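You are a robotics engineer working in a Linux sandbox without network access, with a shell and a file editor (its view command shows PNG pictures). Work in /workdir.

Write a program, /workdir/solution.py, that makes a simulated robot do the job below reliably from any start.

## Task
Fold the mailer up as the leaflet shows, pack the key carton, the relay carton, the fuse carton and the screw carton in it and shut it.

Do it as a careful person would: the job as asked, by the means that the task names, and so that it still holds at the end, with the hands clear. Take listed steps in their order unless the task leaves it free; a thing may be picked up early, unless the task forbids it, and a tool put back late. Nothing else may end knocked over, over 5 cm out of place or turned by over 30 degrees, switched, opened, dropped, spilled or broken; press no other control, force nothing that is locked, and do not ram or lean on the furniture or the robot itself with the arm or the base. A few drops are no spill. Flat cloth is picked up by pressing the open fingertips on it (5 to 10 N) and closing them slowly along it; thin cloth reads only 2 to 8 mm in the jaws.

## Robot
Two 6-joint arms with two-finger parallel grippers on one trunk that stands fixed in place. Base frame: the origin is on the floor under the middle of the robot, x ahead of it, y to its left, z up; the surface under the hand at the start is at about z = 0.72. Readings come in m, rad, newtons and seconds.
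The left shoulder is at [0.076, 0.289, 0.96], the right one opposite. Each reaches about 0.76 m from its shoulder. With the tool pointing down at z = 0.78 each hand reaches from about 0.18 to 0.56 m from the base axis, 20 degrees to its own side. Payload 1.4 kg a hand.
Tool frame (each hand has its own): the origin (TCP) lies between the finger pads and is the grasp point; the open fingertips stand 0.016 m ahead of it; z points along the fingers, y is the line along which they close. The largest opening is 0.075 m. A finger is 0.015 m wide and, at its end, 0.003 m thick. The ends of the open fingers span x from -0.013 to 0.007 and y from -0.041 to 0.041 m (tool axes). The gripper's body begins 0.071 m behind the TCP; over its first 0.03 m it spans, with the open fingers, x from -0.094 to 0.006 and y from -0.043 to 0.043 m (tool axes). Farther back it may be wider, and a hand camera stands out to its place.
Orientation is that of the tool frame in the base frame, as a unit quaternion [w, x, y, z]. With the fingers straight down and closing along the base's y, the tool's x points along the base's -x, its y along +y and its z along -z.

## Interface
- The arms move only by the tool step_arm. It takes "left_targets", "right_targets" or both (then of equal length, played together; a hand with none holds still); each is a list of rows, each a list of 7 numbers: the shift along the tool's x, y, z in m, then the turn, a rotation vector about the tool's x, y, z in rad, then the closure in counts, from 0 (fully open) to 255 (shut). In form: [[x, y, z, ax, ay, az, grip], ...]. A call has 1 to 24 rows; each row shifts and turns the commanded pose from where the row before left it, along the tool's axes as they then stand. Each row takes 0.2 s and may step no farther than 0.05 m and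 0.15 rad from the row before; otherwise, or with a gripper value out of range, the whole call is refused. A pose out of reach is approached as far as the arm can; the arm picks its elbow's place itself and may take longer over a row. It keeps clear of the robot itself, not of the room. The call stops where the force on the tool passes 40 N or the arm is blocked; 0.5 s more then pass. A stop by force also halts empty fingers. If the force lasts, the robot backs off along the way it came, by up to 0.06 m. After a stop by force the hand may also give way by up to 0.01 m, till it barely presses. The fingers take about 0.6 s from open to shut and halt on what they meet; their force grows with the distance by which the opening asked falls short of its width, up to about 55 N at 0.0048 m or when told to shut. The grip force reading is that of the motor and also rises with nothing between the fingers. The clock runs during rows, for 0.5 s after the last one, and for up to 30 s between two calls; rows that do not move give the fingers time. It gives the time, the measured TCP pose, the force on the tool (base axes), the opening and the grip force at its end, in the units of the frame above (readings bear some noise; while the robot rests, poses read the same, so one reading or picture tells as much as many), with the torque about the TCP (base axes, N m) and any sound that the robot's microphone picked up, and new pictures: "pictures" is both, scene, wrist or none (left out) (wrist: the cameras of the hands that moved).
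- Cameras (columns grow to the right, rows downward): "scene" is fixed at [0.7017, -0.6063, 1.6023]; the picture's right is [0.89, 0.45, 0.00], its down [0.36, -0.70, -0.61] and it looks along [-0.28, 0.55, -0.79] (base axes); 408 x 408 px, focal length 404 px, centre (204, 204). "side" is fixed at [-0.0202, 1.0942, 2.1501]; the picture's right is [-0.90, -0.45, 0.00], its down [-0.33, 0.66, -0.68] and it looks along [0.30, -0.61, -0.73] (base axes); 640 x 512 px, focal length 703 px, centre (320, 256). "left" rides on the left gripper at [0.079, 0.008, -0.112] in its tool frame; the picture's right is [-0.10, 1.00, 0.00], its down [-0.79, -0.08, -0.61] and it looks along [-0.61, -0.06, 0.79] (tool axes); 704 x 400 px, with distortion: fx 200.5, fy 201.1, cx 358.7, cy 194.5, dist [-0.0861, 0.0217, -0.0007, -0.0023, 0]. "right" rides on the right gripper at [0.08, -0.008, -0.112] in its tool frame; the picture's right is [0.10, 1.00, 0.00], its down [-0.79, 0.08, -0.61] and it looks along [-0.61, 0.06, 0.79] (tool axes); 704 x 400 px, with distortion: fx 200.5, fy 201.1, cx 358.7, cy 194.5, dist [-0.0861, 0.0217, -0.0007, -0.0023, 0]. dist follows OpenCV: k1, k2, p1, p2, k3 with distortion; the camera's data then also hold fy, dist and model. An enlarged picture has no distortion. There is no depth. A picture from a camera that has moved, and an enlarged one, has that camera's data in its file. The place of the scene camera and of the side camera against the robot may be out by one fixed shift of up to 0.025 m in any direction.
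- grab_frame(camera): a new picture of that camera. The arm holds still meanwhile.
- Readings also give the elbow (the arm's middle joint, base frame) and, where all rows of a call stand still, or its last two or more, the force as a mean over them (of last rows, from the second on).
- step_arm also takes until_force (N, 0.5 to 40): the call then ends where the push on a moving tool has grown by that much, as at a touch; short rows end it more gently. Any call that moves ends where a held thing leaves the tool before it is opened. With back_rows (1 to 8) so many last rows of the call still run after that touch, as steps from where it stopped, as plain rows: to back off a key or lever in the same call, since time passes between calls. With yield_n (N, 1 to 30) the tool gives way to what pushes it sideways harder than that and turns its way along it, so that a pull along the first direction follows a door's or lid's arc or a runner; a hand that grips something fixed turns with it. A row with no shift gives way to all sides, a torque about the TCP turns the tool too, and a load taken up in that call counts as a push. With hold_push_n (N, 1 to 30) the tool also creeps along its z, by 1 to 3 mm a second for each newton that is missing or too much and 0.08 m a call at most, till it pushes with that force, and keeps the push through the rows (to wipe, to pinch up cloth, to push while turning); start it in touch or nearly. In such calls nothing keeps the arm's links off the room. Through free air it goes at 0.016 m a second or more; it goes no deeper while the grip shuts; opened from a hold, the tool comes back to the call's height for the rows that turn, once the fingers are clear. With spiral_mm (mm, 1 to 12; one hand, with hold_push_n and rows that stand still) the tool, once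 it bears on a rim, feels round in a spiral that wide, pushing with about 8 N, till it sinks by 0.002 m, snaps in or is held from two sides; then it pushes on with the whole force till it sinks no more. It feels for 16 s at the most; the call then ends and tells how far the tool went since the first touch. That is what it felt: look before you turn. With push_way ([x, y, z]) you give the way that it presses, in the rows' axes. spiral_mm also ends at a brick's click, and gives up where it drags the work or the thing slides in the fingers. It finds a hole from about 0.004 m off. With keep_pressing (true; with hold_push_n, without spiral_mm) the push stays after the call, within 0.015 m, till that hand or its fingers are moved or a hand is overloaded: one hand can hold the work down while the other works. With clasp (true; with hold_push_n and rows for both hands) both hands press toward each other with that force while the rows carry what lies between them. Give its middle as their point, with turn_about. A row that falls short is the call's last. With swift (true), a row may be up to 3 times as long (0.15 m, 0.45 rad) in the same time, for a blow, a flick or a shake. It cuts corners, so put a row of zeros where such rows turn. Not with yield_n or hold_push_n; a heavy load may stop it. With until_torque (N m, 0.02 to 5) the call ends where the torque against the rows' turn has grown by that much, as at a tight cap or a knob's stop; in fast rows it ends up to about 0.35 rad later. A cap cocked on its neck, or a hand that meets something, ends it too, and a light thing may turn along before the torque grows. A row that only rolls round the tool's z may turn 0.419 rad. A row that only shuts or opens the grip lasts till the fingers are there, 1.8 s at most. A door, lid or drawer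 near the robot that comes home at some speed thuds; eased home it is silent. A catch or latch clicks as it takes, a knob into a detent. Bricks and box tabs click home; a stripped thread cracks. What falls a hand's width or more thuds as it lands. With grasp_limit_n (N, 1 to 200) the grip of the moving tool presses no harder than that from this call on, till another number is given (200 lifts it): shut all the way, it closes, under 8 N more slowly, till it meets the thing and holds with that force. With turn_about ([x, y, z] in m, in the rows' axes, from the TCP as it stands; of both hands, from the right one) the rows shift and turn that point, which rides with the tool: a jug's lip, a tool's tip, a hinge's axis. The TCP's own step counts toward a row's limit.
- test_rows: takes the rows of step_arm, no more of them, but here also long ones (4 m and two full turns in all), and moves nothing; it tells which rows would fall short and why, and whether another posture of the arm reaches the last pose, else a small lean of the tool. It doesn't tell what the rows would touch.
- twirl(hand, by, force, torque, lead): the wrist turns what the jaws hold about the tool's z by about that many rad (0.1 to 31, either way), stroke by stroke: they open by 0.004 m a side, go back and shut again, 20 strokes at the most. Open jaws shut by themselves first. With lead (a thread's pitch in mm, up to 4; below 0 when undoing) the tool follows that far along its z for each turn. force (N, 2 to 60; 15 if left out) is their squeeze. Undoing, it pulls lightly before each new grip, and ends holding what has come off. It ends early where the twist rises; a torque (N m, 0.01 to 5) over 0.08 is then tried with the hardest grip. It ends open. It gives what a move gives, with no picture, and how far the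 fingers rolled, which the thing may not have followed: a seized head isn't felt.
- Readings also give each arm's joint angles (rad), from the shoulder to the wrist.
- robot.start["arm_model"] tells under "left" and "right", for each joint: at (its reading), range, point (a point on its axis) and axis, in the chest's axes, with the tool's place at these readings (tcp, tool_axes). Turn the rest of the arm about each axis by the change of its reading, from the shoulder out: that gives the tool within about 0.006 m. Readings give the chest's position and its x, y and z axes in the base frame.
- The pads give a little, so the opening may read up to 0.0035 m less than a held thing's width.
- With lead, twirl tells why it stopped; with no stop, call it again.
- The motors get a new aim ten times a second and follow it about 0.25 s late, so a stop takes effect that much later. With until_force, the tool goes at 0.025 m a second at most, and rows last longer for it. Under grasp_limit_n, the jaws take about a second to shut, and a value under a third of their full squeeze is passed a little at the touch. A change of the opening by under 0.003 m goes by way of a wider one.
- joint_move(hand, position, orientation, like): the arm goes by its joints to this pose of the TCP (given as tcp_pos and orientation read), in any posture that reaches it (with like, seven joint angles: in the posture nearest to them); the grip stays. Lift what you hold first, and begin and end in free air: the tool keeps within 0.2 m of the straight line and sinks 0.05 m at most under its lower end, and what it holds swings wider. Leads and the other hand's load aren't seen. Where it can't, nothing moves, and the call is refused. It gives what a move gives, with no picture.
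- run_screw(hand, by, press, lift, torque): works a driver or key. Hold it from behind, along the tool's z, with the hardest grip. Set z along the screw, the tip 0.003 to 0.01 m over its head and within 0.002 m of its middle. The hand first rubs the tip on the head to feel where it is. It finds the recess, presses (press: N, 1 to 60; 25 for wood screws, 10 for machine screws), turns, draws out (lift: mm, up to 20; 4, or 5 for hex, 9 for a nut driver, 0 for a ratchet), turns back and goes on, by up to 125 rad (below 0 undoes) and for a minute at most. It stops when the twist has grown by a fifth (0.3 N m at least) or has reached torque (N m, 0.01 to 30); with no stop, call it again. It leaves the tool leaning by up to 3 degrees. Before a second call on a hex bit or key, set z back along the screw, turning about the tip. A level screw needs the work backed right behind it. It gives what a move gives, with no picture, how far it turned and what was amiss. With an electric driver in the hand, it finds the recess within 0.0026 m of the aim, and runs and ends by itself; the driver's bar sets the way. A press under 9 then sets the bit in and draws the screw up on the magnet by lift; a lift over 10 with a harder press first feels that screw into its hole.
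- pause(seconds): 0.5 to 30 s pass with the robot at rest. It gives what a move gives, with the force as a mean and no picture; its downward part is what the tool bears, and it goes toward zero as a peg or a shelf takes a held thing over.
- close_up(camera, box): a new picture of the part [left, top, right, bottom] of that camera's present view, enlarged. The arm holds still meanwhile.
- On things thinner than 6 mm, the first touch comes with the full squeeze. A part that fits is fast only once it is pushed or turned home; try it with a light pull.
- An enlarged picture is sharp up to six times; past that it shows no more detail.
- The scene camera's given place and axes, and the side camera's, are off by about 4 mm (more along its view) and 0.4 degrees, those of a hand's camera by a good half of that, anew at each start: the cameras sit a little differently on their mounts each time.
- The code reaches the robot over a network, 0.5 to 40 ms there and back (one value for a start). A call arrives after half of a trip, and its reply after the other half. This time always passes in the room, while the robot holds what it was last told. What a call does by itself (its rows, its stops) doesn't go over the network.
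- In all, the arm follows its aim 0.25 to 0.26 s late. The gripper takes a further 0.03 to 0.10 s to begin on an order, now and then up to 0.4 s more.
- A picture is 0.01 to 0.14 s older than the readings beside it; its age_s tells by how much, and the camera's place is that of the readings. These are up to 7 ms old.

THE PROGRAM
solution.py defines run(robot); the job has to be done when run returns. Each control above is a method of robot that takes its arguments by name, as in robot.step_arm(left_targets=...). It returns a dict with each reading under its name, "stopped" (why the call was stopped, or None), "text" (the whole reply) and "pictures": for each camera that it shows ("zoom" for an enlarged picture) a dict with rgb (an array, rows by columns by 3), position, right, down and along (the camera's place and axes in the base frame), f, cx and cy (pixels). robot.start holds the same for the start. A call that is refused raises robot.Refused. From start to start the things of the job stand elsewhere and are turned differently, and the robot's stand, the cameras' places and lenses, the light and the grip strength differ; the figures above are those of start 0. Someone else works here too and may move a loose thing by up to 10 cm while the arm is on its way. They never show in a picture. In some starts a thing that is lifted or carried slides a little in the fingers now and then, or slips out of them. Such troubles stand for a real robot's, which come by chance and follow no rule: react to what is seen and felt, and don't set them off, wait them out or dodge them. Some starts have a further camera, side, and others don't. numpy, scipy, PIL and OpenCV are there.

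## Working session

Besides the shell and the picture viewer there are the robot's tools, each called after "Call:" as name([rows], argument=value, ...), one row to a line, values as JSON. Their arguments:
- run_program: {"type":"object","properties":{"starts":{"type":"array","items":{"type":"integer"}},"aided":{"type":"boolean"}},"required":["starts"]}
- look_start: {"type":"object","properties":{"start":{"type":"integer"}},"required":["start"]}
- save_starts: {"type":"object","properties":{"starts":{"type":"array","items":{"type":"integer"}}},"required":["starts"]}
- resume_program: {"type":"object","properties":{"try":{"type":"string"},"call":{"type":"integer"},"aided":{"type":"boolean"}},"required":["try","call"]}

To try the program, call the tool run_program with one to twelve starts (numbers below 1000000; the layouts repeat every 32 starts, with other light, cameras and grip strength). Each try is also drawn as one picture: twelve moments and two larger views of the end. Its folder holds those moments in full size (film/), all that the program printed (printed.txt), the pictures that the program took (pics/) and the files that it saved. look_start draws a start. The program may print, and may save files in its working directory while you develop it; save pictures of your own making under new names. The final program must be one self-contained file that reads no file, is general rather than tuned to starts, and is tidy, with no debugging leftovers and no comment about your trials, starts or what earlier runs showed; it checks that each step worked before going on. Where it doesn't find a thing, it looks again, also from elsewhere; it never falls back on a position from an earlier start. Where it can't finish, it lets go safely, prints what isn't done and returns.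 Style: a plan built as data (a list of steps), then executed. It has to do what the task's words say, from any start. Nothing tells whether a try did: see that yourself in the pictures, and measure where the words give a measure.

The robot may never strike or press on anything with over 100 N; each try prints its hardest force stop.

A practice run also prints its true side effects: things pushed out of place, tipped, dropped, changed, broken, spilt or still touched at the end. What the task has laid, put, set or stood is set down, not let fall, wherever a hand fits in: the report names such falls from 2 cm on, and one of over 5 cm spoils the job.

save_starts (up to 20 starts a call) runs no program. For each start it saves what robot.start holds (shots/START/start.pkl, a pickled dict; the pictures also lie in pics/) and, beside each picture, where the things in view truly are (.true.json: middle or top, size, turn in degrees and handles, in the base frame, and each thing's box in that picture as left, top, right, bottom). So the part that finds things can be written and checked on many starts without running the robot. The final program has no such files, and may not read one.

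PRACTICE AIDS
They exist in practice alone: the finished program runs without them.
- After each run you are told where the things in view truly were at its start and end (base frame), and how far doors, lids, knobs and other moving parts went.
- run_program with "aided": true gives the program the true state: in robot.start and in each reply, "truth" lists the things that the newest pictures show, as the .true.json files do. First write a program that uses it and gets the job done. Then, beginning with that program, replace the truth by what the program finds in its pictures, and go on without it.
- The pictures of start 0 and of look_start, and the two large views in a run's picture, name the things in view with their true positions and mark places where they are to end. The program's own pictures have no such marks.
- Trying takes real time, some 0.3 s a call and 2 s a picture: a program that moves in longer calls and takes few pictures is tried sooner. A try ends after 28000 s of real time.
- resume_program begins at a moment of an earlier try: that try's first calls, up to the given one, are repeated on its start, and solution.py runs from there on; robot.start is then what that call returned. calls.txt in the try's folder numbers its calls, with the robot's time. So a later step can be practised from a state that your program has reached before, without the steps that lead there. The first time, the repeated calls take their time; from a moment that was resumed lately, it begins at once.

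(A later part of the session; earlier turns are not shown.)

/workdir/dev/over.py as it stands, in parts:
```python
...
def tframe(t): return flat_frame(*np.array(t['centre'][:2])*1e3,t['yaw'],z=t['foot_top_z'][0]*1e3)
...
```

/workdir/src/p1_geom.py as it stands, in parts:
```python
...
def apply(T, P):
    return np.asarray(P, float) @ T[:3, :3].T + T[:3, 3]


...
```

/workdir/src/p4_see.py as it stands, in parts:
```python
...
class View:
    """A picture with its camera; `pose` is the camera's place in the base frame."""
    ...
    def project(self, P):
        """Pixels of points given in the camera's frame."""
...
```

View /workdir/runs/083_start60/z486.png

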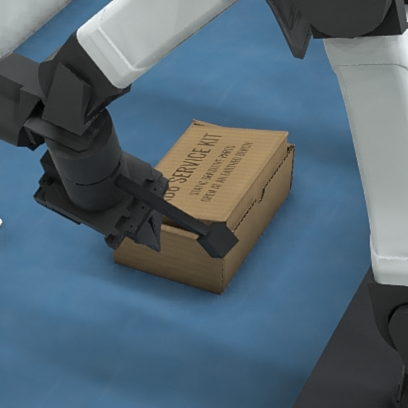

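```bash
cd /workdir; cat src/p8c_fold.py
```

```text
# ---------------------------------------------------------------- steps: folding the box
# Card springs back to about half of its bend, so each panel is bent well beyond square.

WALLS = span('front', 55, 115) + span('back', 55, 115)
FLOOR_HOLD = (65, -27), stance(0, 17, 86)


def with_ears(wall):
    return span(wall, 0, 125) + span(f'left {wall} ear', -70, 30) + span(f'right {wall} ear', -70, 30)


def pinch_up(job, spot, outward, R, tip_x, pivot, roll, press, grip, dip=1.6):
    """Lift a flat panel's edge: one fingertip stands at `spot`, the other catches the edge, and the hand rolls."""
    def rolled(angle):
        return turn((-sin(outward), cos(outward), 0), angle) @ R
    way = np.array([cos(outward), sin(outward), 0])
    p, push, finger = np.array([*spot, 2]) - 1.5 * way, (0, 0, -press) - 6 * way, -np.sign(R[:, 1] @ way)
    job.go(RIGHT, to(p + (0, 0, 33), rolled(dip), opening=OPEN, tip=(tip_x, 39 * finger, 16)), wait=2)
    place = job.see_closely(RIGHT)
    job.go(RIGHT, [to(p + (0, 0, 7), speed=10), to(p + (0, 0, .5), push=(0, 0, -1), speed=3), to(push=(0, 0, -5)),
                   to(p, push=(0, 0, -12)), to(push=push)], place=place, wait=2)
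    job.go(RIGHT, to(push=push, opening=0), place=place, grasp_limit_n=grip)
    job.go(RIGHT, [to(p, rolled(dip - 4.1), push, tip=(tip_x, pivot * finger, 16))], place=place, spin=.008)
    job.go(RIGHT, to(p, rolled(roll), push), place=place, spin=.12, wait=0)
    caught = job.arm(RIGHT).gap > 50
    job.go(RIGHT, to(p + (0, 0, 1), push=(0, 0, -10), opening=OPEN), place=place, wait=3, grasp_limit_n=200)
    job.go(RIGHT, [to(p + (0, 0, 18) + 3 * way, speed=12), to(p + (0, 0, 58), R)], place=place)
    if not caught:
        raise Trouble('the edge slipped from the fingers')


def bend_home(job, pressing):
    """Press a wall down till the fingertip is low enough."""
    for _ in range(6):
        job.go(RIGHT, pressing, speed=4, wait=4)
        if job.tip(RIGHT)[2] < 24:
            break
        pressing = pressing[-1:]
    job.relax(RIGHT)


def fold_front(job):
    def arc(angle, force=3.5, inward=0, way=None):
        way = angle if way is None else way
        y, z = (2 - 63 * cos(angle), 63 * sin(angle) - 12) if angle <= 90 else (
            -54 * cos(angle) - 2 * sin(angle), 1.4 + 54 * sin(angle) - 2 * cos(angle))
        return to((60, y - 61.5, z), push=(0, force * sin(way) + inward * cos(angle), force * cos(way) - inward * sin(angle)))
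    if job.angles['front'] > 72:
        return
    if job.angles['front'] < 9:
        job.release()
        job.go(RIGHT, to((40, -50, 100), stance(0, 0, 180), tip=TIP, opening=OPEN))
        overhangs = job.place[0, 3] - 122 < job.bench.edge
        pinch_up(job, (40, -50), -90, stance(0, 0, 180), tip_x=1, pivot=35, roll=-35, press=20, grip=11, dip=6 if overhangs else 1.6)
    job.hold(RIGHT, [to((60, -134, 60), stance(0, 12, 180), tip=(1, 37.5, 16), opening=OPEN), to((60, -134, 40))], (65, 25), leaning(32, 165, 90))
    job.go(RIGHT, to((60, -130, 4), speed=8))
    job.go(RIGHT, [arc(15, 0, 5), arc(25, 3, 4), arc(35, 3, 3), arc(45, 3.5, 2), arc(55), arc(65)], speed=5)
    job.steer(RIGHT, [arc(80, 4), arc(92, 4.2), arc(105, 4.5), arc(116, 5), arc(126, 5), arc(134, 5.5, 0, 136)], speed=8)
    bend_home(job, [arc(146, 14, 0, 160), arc(155, 27, 0, 170)])
    job.go(RIGHT, [arc(angle, 0) for angle in (158, 140, 120, 100, 85)] + [to((60, -85, 49)), to((60, -90, 110))], speed=12)
    job.rest()
    job.see(with_ears('front'))
    job.expect('front', 72, 108)


def start_back(job):
    """Lift the edge of a wing, get a finger under it, and raise the lid and the back wall with it."""
    def hand(lean, heading, swing):
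        return turn((1, 0, 0), swing) @ turn((0, 0, 1), heading) @ stance(lean)

    def under(angle, force):
        p, axes = on('back', (97, 190, -2), {'back': angle})
        return to(p, hand(55 + angle / 10, min(0, angle / 5 - 20), .55 * angle), axes[:, 2] * force)
    if job.angles['back'] < 20:
        job.release()
        job.go(RIGHT, to((120, 120, 110), leaning(25, 90, 90), opening=OPEN))
        pinch_up(job, (76, 197), 0, leaning(30, 90, 90), tip_x=6, pivot=36.5, roll=-26, press=18, grip=10)
        job.hold(RIGHT, to((165, 190, 50), hand(55, -20, 0), tip=(1, -39, 16), opening=OPEN), (55, -15), stance(22, 5, 80))
        job.go(RIGHT, [to((165, 190, 30)), to((160, 190, 3), speed=6)], wait=2)
        job.go(RIGHT, to((97, 190, 3), push=(-1, 0, 0), speed=3))
        job.go(RIGHT, [under(angle, 1.5) for angle in (10, 20, 30, 45, 60, 72)], speed=12)
        job.go(RIGHT, [under(angle, 0) for angle in (60, 45, 35, 25)] + [to(on('back', (190, 190, -8), {'back': 25})[0])], speed=25)
        job.go(RIGHT, [to((230, 120, 110), stance(45, 10, 90), tip=TIP), REST])
        job.rest()
        job.see(with_ears('back'))
    job.expect('back', 20, 115)


BACK_SWING = (  # wall angle, x, radius, depth, stance
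    (15, 90, 145, 3, 55, 21, 76), (35, 75, 145, 3, 55, 18, 78), (60, 75, 145, 3, 58, 4, 87), (80, 75, 140, 3, 50, -3, 95),
    (95, 75, 130, 4, 38, -3, 102), (110, 72, 105, 5, 30, 0, 105), (122, 70, 80, 5, 30, 0, 105), (133, 65, 56, 5, 30, 0, 105),
    (148, 65, 55, 4, 26, 0, 105), (162, 65, 55, 3, 22, 0, 105))


def fold_back(job):
    def behind(angle, force=0, way=None, out=0):
        (x, radius, depth, *lean), way = lookup(BACK_SWING, angle), angle if way is None else way
        return to(on('back', (x + out, 61.5 + radius, -depth), {'back': angle})[0], stance(*lean),
                  (0, -force * sin(way), force * cos(way)), opening=0, tip=TIP)
    job.hold(RIGHT, [to((225, 170, 80), stance(50, 15, 80)), behind(15, out=85)], (180, -15), stance(28))
    job.go(RIGHT, [behind(angle, np.interp(angle, (30, 90), (0, 2))) for angle in (15, 35, 50, 65, 80, 95)], speed=15)
    job.steer(RIGHT, [behind(110, 2.2, 112), behind(122, 3, 128), behind(128, 3.7, 136), behind(134, 5, 145)], speed=10)
    bend_home(job, [behind(146, 14, 162), behind(155, 27, 170)])
    job.go(RIGHT, [behind(angle) for angle in (158, 145, 133, 122, 110, 95, 80)] + [to((210, 95, 125), stance(45, 5))], speed=15)
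    job.go(RIGHT, REST)
    job.rest()
    job.see(with_ears('back'))
    job.expect('back', 70, 105)


EAR_SWING = {  # ear angle, depth, stance
    'back': ((-60, 24, 40, 0, 75), (-45, 19, 40, 0, 75), (-15, 9, 40, 0, 75), (15, 5, 40, 3, 75), (45, 5, 40, 10, 72),
             (75, 5, 40, 20, 60), (105, 4, 40, 30, 50), (135, 3, 38, 37, 42), (170, 3, 30, 42, 28)),
    'front': ((-60, 8, 5, 15, 185), (-45, 6, 5, 15, 185), (-15, 6, 15, 15, 190), (15, 5, 30, 10, 190), (45, 5, 40, 10, 190),
              (75, 5, 45, 10, 190), (105, 5, 45, 8, 190), (135, 6, 40, 0, 185), (170, 4, 30, -10, 180))}


def fold_ear(job, side, wall):
    def behind(angle, force=0, clear=0, **more):
        depth, *lean = lookup(EAR_SWING[wall], angle)
        p, axes = on(f'right {wall} ear', (145, 81.5 * rear, -depth - clear), {wall: 86 - 6 * (angle > 130) * (force > 0), f'right {wall} ear': angle})
        return to(p, stance(*lean), axes[:, 2] * force, opening=0, tip=TIP, **more)
    rear, name = 1 if wall == 'back' else -1, f'{hand_of(side)} {wall} ear'
    start = behind(-48, 0, 4, speed=6 if rear > 0 else 15)
    if rear > 0:
        ready = [to((215, 110, 70), stance(35, 10, 75), opening=0, tip=TIP), to((170, 135, 30)), to(start['p'] + (8, 12, 0), speed=12)]
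    else:
        ready = [to((170, -30, 130), stance(20, 10, 140), opening=0, tip=TIP), to(start['p'] + (0, -4, 75), start['R'])]
    job.hold(side, ready + [start], (180, -15), stance(28))
    job.go(side, [behind(angle, 1.3) for angle in (*range(-35, 146, 20), 160, 174)], speed=8, wait=2)
    job.go(side, [behind(angle) for angle in (150, 125, 105, 85, 65)] + [to((160, 25 * rear, 50), speed=15), REST | dict(speed=25)], speed=12, wait=2)
    job.angles[name] = 90
    job.see(WALLS + span(name, -60, 130))
    job.expect(name, 72, 115)


def take_front(job, side, x, z, force):
    """Grip the front wall from above."""
    job.release()
    y = -62 - z * cos(job.angles['front'])
    job.go(side, [to((x + 55, -55, 125), stance(0, 0, 145), opening=50, tip=TIP), to((x, y - 3, 95), stance(0, 0, 180)),
                  to((x, y, z), speed=20)], wait=2)
    job.go(side, to(opening=20), wait=2)
    if job.grip(side, force) < .8:
        raise Trouble('the front wall was missed')


def leave_front(job, side):
    job.go(side, to())
    job.open(side, 34)
    job.go(side, [to((*job.aim(side)[:2], 100), stance(0, 0, 180), speed=25), to((150, -50, 125), stance(10, 0, 135)), REST])


def square_front(job):
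    """Grip the front wall and stand it upright."""
    if 86 < job.angles['front'] < 95:
        return
    take_front(job, LEFT, 40, 25, 15)
    job.go(LEFT, to((40, -63, 25), stance(0, -4, 180), (0, 0, -1)), wait=4)
    leave_front(job, LEFT)
    job.rest()
    job.see(WALLS)
    job.expect('front', 82, 97)


def square_back(job):
    """Grip a wing, stand the back wall upright by it and straighten the wing."""
    def wing(wall, angle, out=0, **more):
        p, axes = on('right wing', (108, 192, 1.4), {'back': wall, 'right wing': angle})
        R = axes @ turn((1, 0, 0), -90) @ stance(25, 0, 0)
        return to(p - R[:, 2] * out, R, tip=TIP, **more)
    wall = job.angles['back']
    job.hold(RIGHT, to((210, 20, 170), stance(20, 0, 45), opening=OPEN, tip=TIP), *FLOOR_HOLD)
    job.go(RIGHT, [wing(wall, 5, 65), wing(wall, 5, speed=20)], wait=2)
    job.go(RIGHT, wing(wall, 5, opening=20), wait=2)
    job.grip(RIGHT, 15)
    job.go(RIGHT, wing(88, -20), spin=.06, speed=8, wait=4)
    job.go(RIGHT, wing(88, -2), spin=.06, wait=2)
    job.open(RIGHT, 50)
    job.go(RIGHT, [wing(88, -2, 80, speed=25), to((220, 0, 150), stance(25, 10, 60)), REST], wait=2)
    job.see(WALLS)
    job.expect('back', 82, 97)


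def on_inner(outer, top, inner, radius, lean, force=0, drag=0, opening=0, depth=0, forward=25, face=0):
    """A waypoint for the shut fingers, or the one nearer to the box's middle, on the outside of the inner side wall."""
    p, axes = on('right inner', (173.2 + radius, -12, -depth), {'right outer': outer, 'right top': top, 'right inner': inner})
    return to(p, stance(lean, forward), axes[:, 2] * force + axes[:, 0] * drag, opening, (1, opening / 2 + face, 16))


def flap_angles(job, side):
    return [job.angles[name] for name in flap_creases(hand_of(side))]


def under_flap(angle, radius, force=0, out=0, **more):
    """The shut fingers under a straight side flap that stands at this angle."""
    point = on_inner(angle, 6, 4, radius, np.interp(angle, (20, 90), (52, 25)), force, -.3 * force,
                     depth=max(3, (60 - radius) * sin(45 - angle)), forward=np.interp(angle, (20, 60), (15, 25)))
    return point | dict(p=np.maximum(point['p'] + (out, 0, 0), (0, -99, 4)), **more)


def start_side(job, side):
    """While the other hand tips the box by its front wall, get under a side flap and bend it up."""
    def tipping(lift, force):
        return to((68, -62, 34 + lift), stance(lift / 4, 0, 180), (0, 0, -force))
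    if flap_angles(job, side)[0] < 18:
        take_front(job, -side, 68, 34, 200)
        job.go(side, [to((265, -12, 70), stance(45, 15), opening=0, tip=TIP), under_flap(0, 45, out=38, speed=15)], tipping(14, -1.5), speed=20, wait=2)
        job.go(side, under_flap(0, 45), speed=8)
        job.go(side, other=[tipping(0, 2), tipping(0, 12)], speed=4)
        job.go(side, [under_flap(angle, 45, 1) for angle in range(12, 81, 11)], speed=15)
        job.go(side, [under_flap(angle, 45) for angle in (65, 50, 35, 25)] + [to((265, -12, 50)), to((255, -20, 125), stance(40, 10))], speed=20)
        leave_front(job, -side)
        job.rest()
        job.see(WALLS + flap_shapes(hand_of(side), most=20))
    job.expect(flap_creases(hand_of(side))[0], 18, 100)


def raise_side(job, side):
    """Stand the outer wall up, and push the inner wall over till it lies level."""
    outer = flap_angles(job, side)[0]
    job.hold(side, [to((260, -12, 125), stance(45, 15), opening=0, tip=TIP), under_flap(outer - 5, 22, out=75)], *FLOOR_HOLD)
    job.go(side, [under_flap(outer - 5, 22, speed=15)] + [under_flap(angle, 22, 1.5) for angle in np.linspace(outer + 5, 91, 5)], speed=12)
    job.steer(side, [on_inner(91, top, 15, 22, lean, force, opening=opening, face=2) for top, lean, opening, force in (
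        (30, 25, 30, 3.5), (45, 24, 60, 4), (60, 22, 70, 4.5), (75, 20, 70, 4.5), (88, 18, 70, 4.5))], speed=5)
    job.steer(side, [rolling(15, 32, 3.5), rolling(18, 42, 3)], speed=6)


def stand_side(job, side):
    """Stand a side wall up again that has sprung back, and get the other finger over its inner wall."""
    def behind(angle, force=0, out=0):
        p, axes = on('right outer', (158, -12, -out), {'right outer': angle})
        return to(p, stance(min(115 - angle, 68), 15), axes[:, 2] * force, OPEN, (1, -OPEN / 2, 16))
    outer = flap_angles(job, side)[0]
    job.hold(side, [to((230, -12, 70), stance(50, 15), opening=OPEN, tip=(1, -OPEN / 2, 16)), behind(outer, out=25)], *FLOOR_HOLD)
    job.go(side, [behind(angle, 2.5) for angle in np.linspace(outer, 91, 5)], speed=8)
    job.go(side, to((106, -12, 56), stance(30, 25), (-2.5, 0, 0), 60, (1, -30, 16)), wait=2)
    job.steer(side, [rolling(5, 48, 2), rolling(15, 50)], speed=6)


def rolling(angle, radius, force=2.5):
    """One finger presses the inner wall down while the other keeps the outer wall up."""
    lean = np.interp(angle, (14, 40), (15, 0))
    opening = np.clip((106.5 - on_inner(90, 90, angle, radius, lean)['p'][0]) / cos(lean), 8, OPEN)
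    return on_inner(90, 90, angle, radius, lean, force, .5, opening)


def seat_side(job, side):
    """Roll the inner wall down, and squeeze both walls together just hard enough for the tabs to reach their slots."""
    job.steer(side, [rolling(25, 50), rolling(38, 50), rolling(50, 50)], speed=7)
    job.relax(side)
    job.go(side, [rolling(62, 50, 2), rolling(74, 50, 1)], speed=8)
    job.go(side, to((93, -12, 12), stance(0, 25), (0, 0, -1), tip=TIP), wait=2)
    for force in (36, 200, 200, 200):
        job.grip(side, force)
        job.go(side, to((99, -12, 13)), wait=2)
        if job.arm(side).gap < 11:
            break
    if not 6.5 < job.arm(side).gap < 11:
        raise Trouble('the inner wall does not go home')
    job.grip(side, 10)
    job.open(side, 35)
    job.go(side, [to((100, -25, 100), speed=20), to((130, -20, 120))])


def press_ridge(job, side):
    """Press on the side wall, so that its tabs click home and its top lies level."""
    def ridge(x, z, force=0, **more):
        return to((x, -2, z), stance(0, 12, 35), (0, 0, -force), opening=0, tip=(3, 0, 16), **more)
    job.go(side, [to((110, -10, 110), stance(0, 15, 45), opening=0, tip=TIP), ridge(98, 90)])
    for x in (98, 95.5):
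        job.go(side, [ridge(x, 74, speed=8), ridge(x, 67, 2, speed=3), ridge(x, 66, 18)], wait=3)
        job.go(side, [ridge(x, 67), ridge(x, 74)])
    job.go(side, ridge(98, 110))


def fold_side(job, side):
    creases, clicks = flap_creases(hand_of(side)), job.clicks
    outer, top, inner = flap_angles(job, side)
    if outer < 82:
        (raise_side if top + inner < 66 else stand_side)(job, side)
        seat_side(job, side)
    job.angles.update(dict.fromkeys(creases, 90))
    job.rest()
    job.see(WALLS + span(creases[0], 30, 100))
    job.expect(creases[0], 82, 98)
    press_ridge(job, side)
    job.rest()
    if job.clicks == clicks:
        raise Trouble('the tabs did not click')


def carry(job, spot):
    """Draw the mailer by its front wall to this spot, square to the robot."""
    goal = flat_frame(max(spot[0], job.bench.edge + 80), spot[1], -90)
    for _ in range(3):
        if distance(job.place, goal) < 35:
            return
        side = LEFT if job.place[1, 3] > -130 else RIGHT
        take_front(job, side, 68, 34, 200)
        job.go(side, to((68, -62, 36)))
        job.place = goal
        job.go(side, [to((68, -62, 36), stance(0, 0, 180)), to((68, -62, 33))], speed=12, spin=.05, wait=2, carrying=True)
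        leave_front(job, side)
        job.rest()
        job.see(WALLS)
    raise Trouble('the mailer is not at the working place')
```

```bash
cd /workdir; cat src/p3_mailer.py; cat > solution.py <<'E'
import sys; sys.path.insert(0,'/workdir/dev'); from over import *
def run(robot):
    for cam,box in (('scene',None),):
        pass
    r=robot.grab_frame(camera='scene'); c=View(r['pictures']['scene'])
    t=[t for t in r['truth'] if t['name']=='mailer'][0]; P=tframe(t)
    print([ (t['name'],t.get('now'),t.get('centre'),t.get('yaw'),t.get('size')) for t in r['truth']])
    u=c.project(apply(inv(c.pose)@P,(0,0,50))); h=45
    cv2.imwrite('a.png',robot.close_up(camera='scene',box=[int(u[0]-h),int(u[1]-h),int(u[0]+h),int(u[1]+h)])['pictures']['zoom']['rgb'][:,:,::-1])
    for cam in ('left','right'):
        r=robot.grab_frame(camera=cam); cv2.imwrite(cam+'.png',r['pictures'][cam]['rgb'][:,:,::-1])
    try:
        r=robot.grab_frame(camera='side'); c=View(r['pictures']['side']); u=c.project(apply(inv(c.pose)@P,(0,0,50))); h=55
        cv2.imwrite('b.png',robot.close_up(camera='side',box=[int(u[0]-h),int(u[1]-h),int(u[0]+h),int(u[1]+h)])['pictures']['zoom']['rgb'][:,:,::-1])
    except Exception as e: print(e)
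E
```

```text
# ---------------------------------------------------------------- the mailer
# Its frame: the origin under the middle of the floor, x to the right, y toward the lid.

CARD = 2.8


def mirrored(outline):
    return [(-x, y) for x, y in outline][::-1]


def make_panels():
    """name: (parent, a point of the crease, its direction, outline on the flat blank)."""
    def whole(half):
        return half + mirrored(half)
    ear = [(100, 64.3), (153, 64.3), (157, 68.3), (157, 106), (133, 119.3), (100, 121.7)]
    panels = {
        'floor': (None, None, None, whole([(103.2, -61.5), (103.2, 61.5)])),
        'front': ('floor', (0, -61.5), (-1, 0), whole([(0, -114), (7, -117), (10, -124), (100, -124), (100, -61.5)])[1:]),
        'back': ('floor', (0, 61.5), (1, 0), whole([(100, 61.5), (100, 124.4)])),
        'lid': ('back', (0, 124.4), (1, 0), whole([(92.4, 124.4), (92.4, 244.1)])),
        'tuck': ('lid', (0, 244.1), (1, 0), whole([(87.3, 244.1), (87.3, 278), (84.5, 288), (77, 296.5), (65, 300)]))}
    for name, parent, outline in (
            ('front ear', 'front', [(x, -y) for x, y in ear][::-1]),
            ('back ear', 'back', ear),
            ('wing', 'lid', [(92.4, 126.7), (106, 130.4), (119, 138.8), (131, 154), (145.4, 176.5), (145.4, 218), (92.4, 236.6)]),
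            ('outer', 'floor', [(103.2, -62.7), (166.4, -62.7), (166.4, 62.7), (103.2, 62.7)]),
            ('top', '{} outer', [(166.4, -58.7), (173.2, -58.4), (173.2, 58.4), (166.4, 58.7)]),
            ('inner', '{} top', [(173.2, -58.4), (233.4, -55.7), (233.4, 55.7), (173.2, 58.4)])):
        for side, hand in zip((-1, 1), HANDS):
            panels[f'{hand} {name}'] = (parent.format(hand), (side * outline[0][0], 0), (0, -side),
                                        outline if side > 0 else mirrored(outline))
    return panels


PANELS = make_panels()
NAMES = list(PANELS)
SLOTS = [[(x + dx, y + dy) for dx, dy in ((-2.1, -12.7), (-2.1, 12.7), (2.1, 12.7), (2.1, -12.7))]
         for x in (-96.5, 96.5) for y in (-31.8, 31.8)]


def panel_frames(angles):
    """For each panel, the motion from the flat blank to its place with the creases at these angles."""
    frames = {'floor': np.eye(4)}
    for name, (parent, point, way, _) in list(PANELS.items())[1:]:
        a, K, c = angles.get(name, 0), np.array([[0, 0, way[1]], [0, 0, -way[0]], [-way[1], way[0], 0]]), np.array([*point, CARD / 2])
        R = np.eye(3) + sin(a) * K + (1 - cos(a)) * K @ K
        frames[name] = frames[parent] @ frame(c - R @ c, R)
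    return frames


def on_crease(name, m):
    for child, (parent, point, way, outline) in list(PANELS.items())[1:]:
        k = 0 if way[1] else 1
        span = [v[1 - k] for v in outline if v[k] == point[k]]
        if name in (child, parent) and abs(m[k] - point[k]) < .01 and min(span) <= m[1 - k] <= max(span):
            return True
    return False


def make_edges(step=4):
    """Points along all outlines: panel, x, y, direction, whether on a crease."""
    rows = []
    for i, name in enumerate(NAMES):
        for loop in [PANELS[name][3]] + (SLOTS if name == 'floor' else []):
            for a, b in zip(np.array(loop, float), np.roll(loop, -1, 0)):
                n = int(np.linalg.norm(b - a) / step)
                for t in (np.arange(n) + .5) / max(n, 1):
                    m = a + (b - a) * t
                    if abs(m[0]) > 233 and 19 < abs(m[1]) < 44:
                        m[0] = np.copysign(236.3, m[0])
                    rows.append([i, *m, *unit(b - a), on_crease(name, m)])
    return np.array(rows)


EDGES = make_edges()
```

Call:
resume_program(try="083_start60", call=495, aided=true)

```text
start 60: the program ran to its end; ended at 872 s after 6 calls; force stops 0; side effects: none; picture: runs/084_start60/film.png
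truly, at the start (base frame, m): mailer middle [0.373, -0.12, 0.721], turned -91.0 degrees; key carton middle [0.305, 0.154, 0.728], turned -101.0 degrees; mailer inside top [0.377, -0.12, 0.723], turned -91.0 degrees; relay carton middle [0.5, 0.094, 0.73], turned -6.0 degrees; fuse carton middle [0.466, -0.332, 0.728], turned -17.0 degrees; screw carton middle [0.334, -0.416, 0.728], turned -169.0 degrees; mailer left front ear middle [0.283, 0.009, 0.721], turned to -0.0 degrees (shut 90.0, open 0.0); mailer right front ear middle [0.28, -0.246, 0.721], turned to -0.0 degrees (shut 90.0, open 0.0); mailer right outer wall middle [0.371, -0.255, 0.721], turned to 0.0 degrees (shut 90.0, open 0.0); mailer right wall top middle [0.371, -0.29, 0.721], turned to 0.0 degrees (shut 90.0, open 0.0); mailer left wall top middle [0.376, 0.05, 0.721], turned to 0.0 degrees (shut 90.0, open 0.0); mailer right inner wall middle [0.37, -0.324, 0.721], turned to 0.0 degrees (shut 90.0, open 0.0); mailer left outer wall middle [0.375, 0.015, 0.721], turned to 0.0 degrees (shut 90.0, open 0.0); mailer left inner wall middle [0.376, 0.084, 0.721], turned to 0.0 degrees (shut 90.0, open 0.0); mailer front wall middle [0.28, -0.119, 0.721], turned to 0.0 degrees (shut 90.0, open 0.0); mailer right back ear middle [0.463, -0.249, 0.721], turned to 0.0 degrees (shut 90.0, open 0.0)
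truly, at the end (base frame, m): mailer middle [0.391, -0.007, 0.721], turned -90.0 degrees; fuse carton middle [0.38, -0.012, 0.731], turned -90.0 degrees; mailer left wall top middle [0.39, 0.094, 0.784], turned to 92.9 degrees (shut 90.0, open 0.0); mailer right wall top middle [0.392, -0.107, 0.785], turned to 83.3 degrees (shut 90.0, open 0.0); mailer left lid wing middle [0.386, 0.079, 0.774], turned to 104.8 degrees (shut 90.0, open 0.0); mailer left outer wall middle [0.39, 0.097, 0.753], turned to 89.6 degrees (shut 90.0, open 0.0); mailer right lid wing middle [0.387, -0.096, 0.773], turned to 95.4 degrees (shut 90.0, open 0.0); mailer right outer wall middle [0.392, -0.11, 0.753], turned to 89.6 degrees (shut 90.0, open 0.0); mailer left inner wall middle [0.39, 0.09, 0.753], turned to 86.4 degrees (shut 90.0, open 0.0); mailer right inner wall middle [0.391, -0.103, 0.754], turned to 96.0 degrees (shut 90.0, open 0.0); mailer lid middle [0.392, -0.007, 0.796], turned to 77.7 degrees (shut 90.0, open 0.0); mailer tuck flap middle [0.333, -0.007, 0.779], turned to 99.7 degrees (shut 90.0, open 0.0); mailer front wall middle [0.329, -0.007, 0.753], turned to 89.9 degrees (shut 90.0, open 0.0); mailer back wall middle [0.452, -0.006, 0.753], turned to 91.2 degrees (shut 90.0, open 0.0); hold-down bar middle [0.38, 0.413, 0.735], turned -90.0 degrees; hold-down bar middle [0.38, 0.458, 0.735], turned -90.0 degrees
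truly, parts that move: mailer left front ear turns from 90 (shut) to 0 (open) degrees: -0 at the start, -0 to -0 on the way, -0 at the end; mailer right front ear turns from 90 (shut) to 0 (open) degrees: -0 at the start, -0 to -0 on the way, -0 at the end; mailer right outer wall turns from 90 (shut) to 0 (open) degrees: 0 at the start, 0 to 89.6 on the way, 89.6 at the end; mailer right wall top turns from 90 (shut) to 0 (open) degrees: 0 at the start, 0 to 83.3 on the way, 83.3 at the end; mailer left wall top turns from 90 (shut) to 0 (open) degrees: 0 at the start, 0 to 93.7 on the way, 92.9 at the end; mailer right inner wall turns from 90 (shut) to 0 (open) degrees: 0 at the start, 0 to 96.7 on the way, 96 at the end; mailer left outer wall turns from 90 (shut) to 0 (open) degrees: 0 at the start, 0 to 90.4 on the way, 89.6 at the end; mailer left inner wall turns from 90 (shut) to 0 (open) degrees: 0 at the start, 0 to 86.4 on the way, 86.4 at the end
[('mailer', None, [0.391, -0.007, 0.721], -90.0, [0.206, 0.123, 0.003]), ('key carton', None, [0.423, -0.006, 0.731], -89.0, [0.138, 0.024, 0.016]), ('mailer inside', None, None, -90.0, [0.162, 0.096]), ('relay carton', None, [0.377, 0.046, 0.733], 88.0, [0.05, 0.036, 0.021]), ('fuse carton', None, [0.38, -0.012, 0.731], -90.0, [0.042, 0.03, 0.016]), ('screw carton', None, [0.379, -0.065, 0.731], 90.0, [0.046, 0.034, 0.016]), ('mailer left wall top', 92.9, [0.39, 0.094, 0.784], None, None), ('mailer right wall top', 83.3, [0.392, -0.107, 0.785], None, None), ('mailer left lid wing', 104.8, [0.386, 0.079, 0.774], None, None), ('mailer left outer wall', 89.6, [0.39, 0.097, 0.753], None, None), ('mailer right lid wing', 95.4, [0.387, -0.096, 0.773], None, None), ('mailer right outer wall', 89.6, [0.392, -0.11, 0.753],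 None, None), ('mailer left inner wall', 86.4, [0.39, 0.09, 0.753], None, None), ('mailer right inner wall', 96.0, [0.391, -0.103, 0.754], None, None), ('mailer lid', 77.7, [0.392, -0.007, 0.796], None, None), ('mailer tuck flap', 99.7, [0.333, -0.007, 0.779], None, None)]
```

```bash
cd /workdir/runs/084_start60; ls; python3 -c "
import cv2,numpy as np
a=cv2.imread('a.png'); b=cv2.imread('b.png'); print(a.shape, None if b is None else b.shape)
L=cv2.imread('left.png'); R=cv2.imread('right.png')
a=cv2.resize(a,(600,600),interpolation=cv2.INTER_CUBIC)
b=np.zeros_like(a) if b is None else cv2.resize(b,(600,600),interpolation=cv2.INTER_CUBIC)
top=np.hstack([a,b]); bot=np.hstack([cv2.resize(L,(600,341)),cv2.resize(R,(600,341))])
cv2.imwrite('/workdir/v/a.png',np.vstack([top,bot]))"
```

```text
a.png
b.png
calls.txt
film
film.png
left.png
pics
printed.txt
right.png
solution.py
(408, 408, 3) (512, 640, 3)
```

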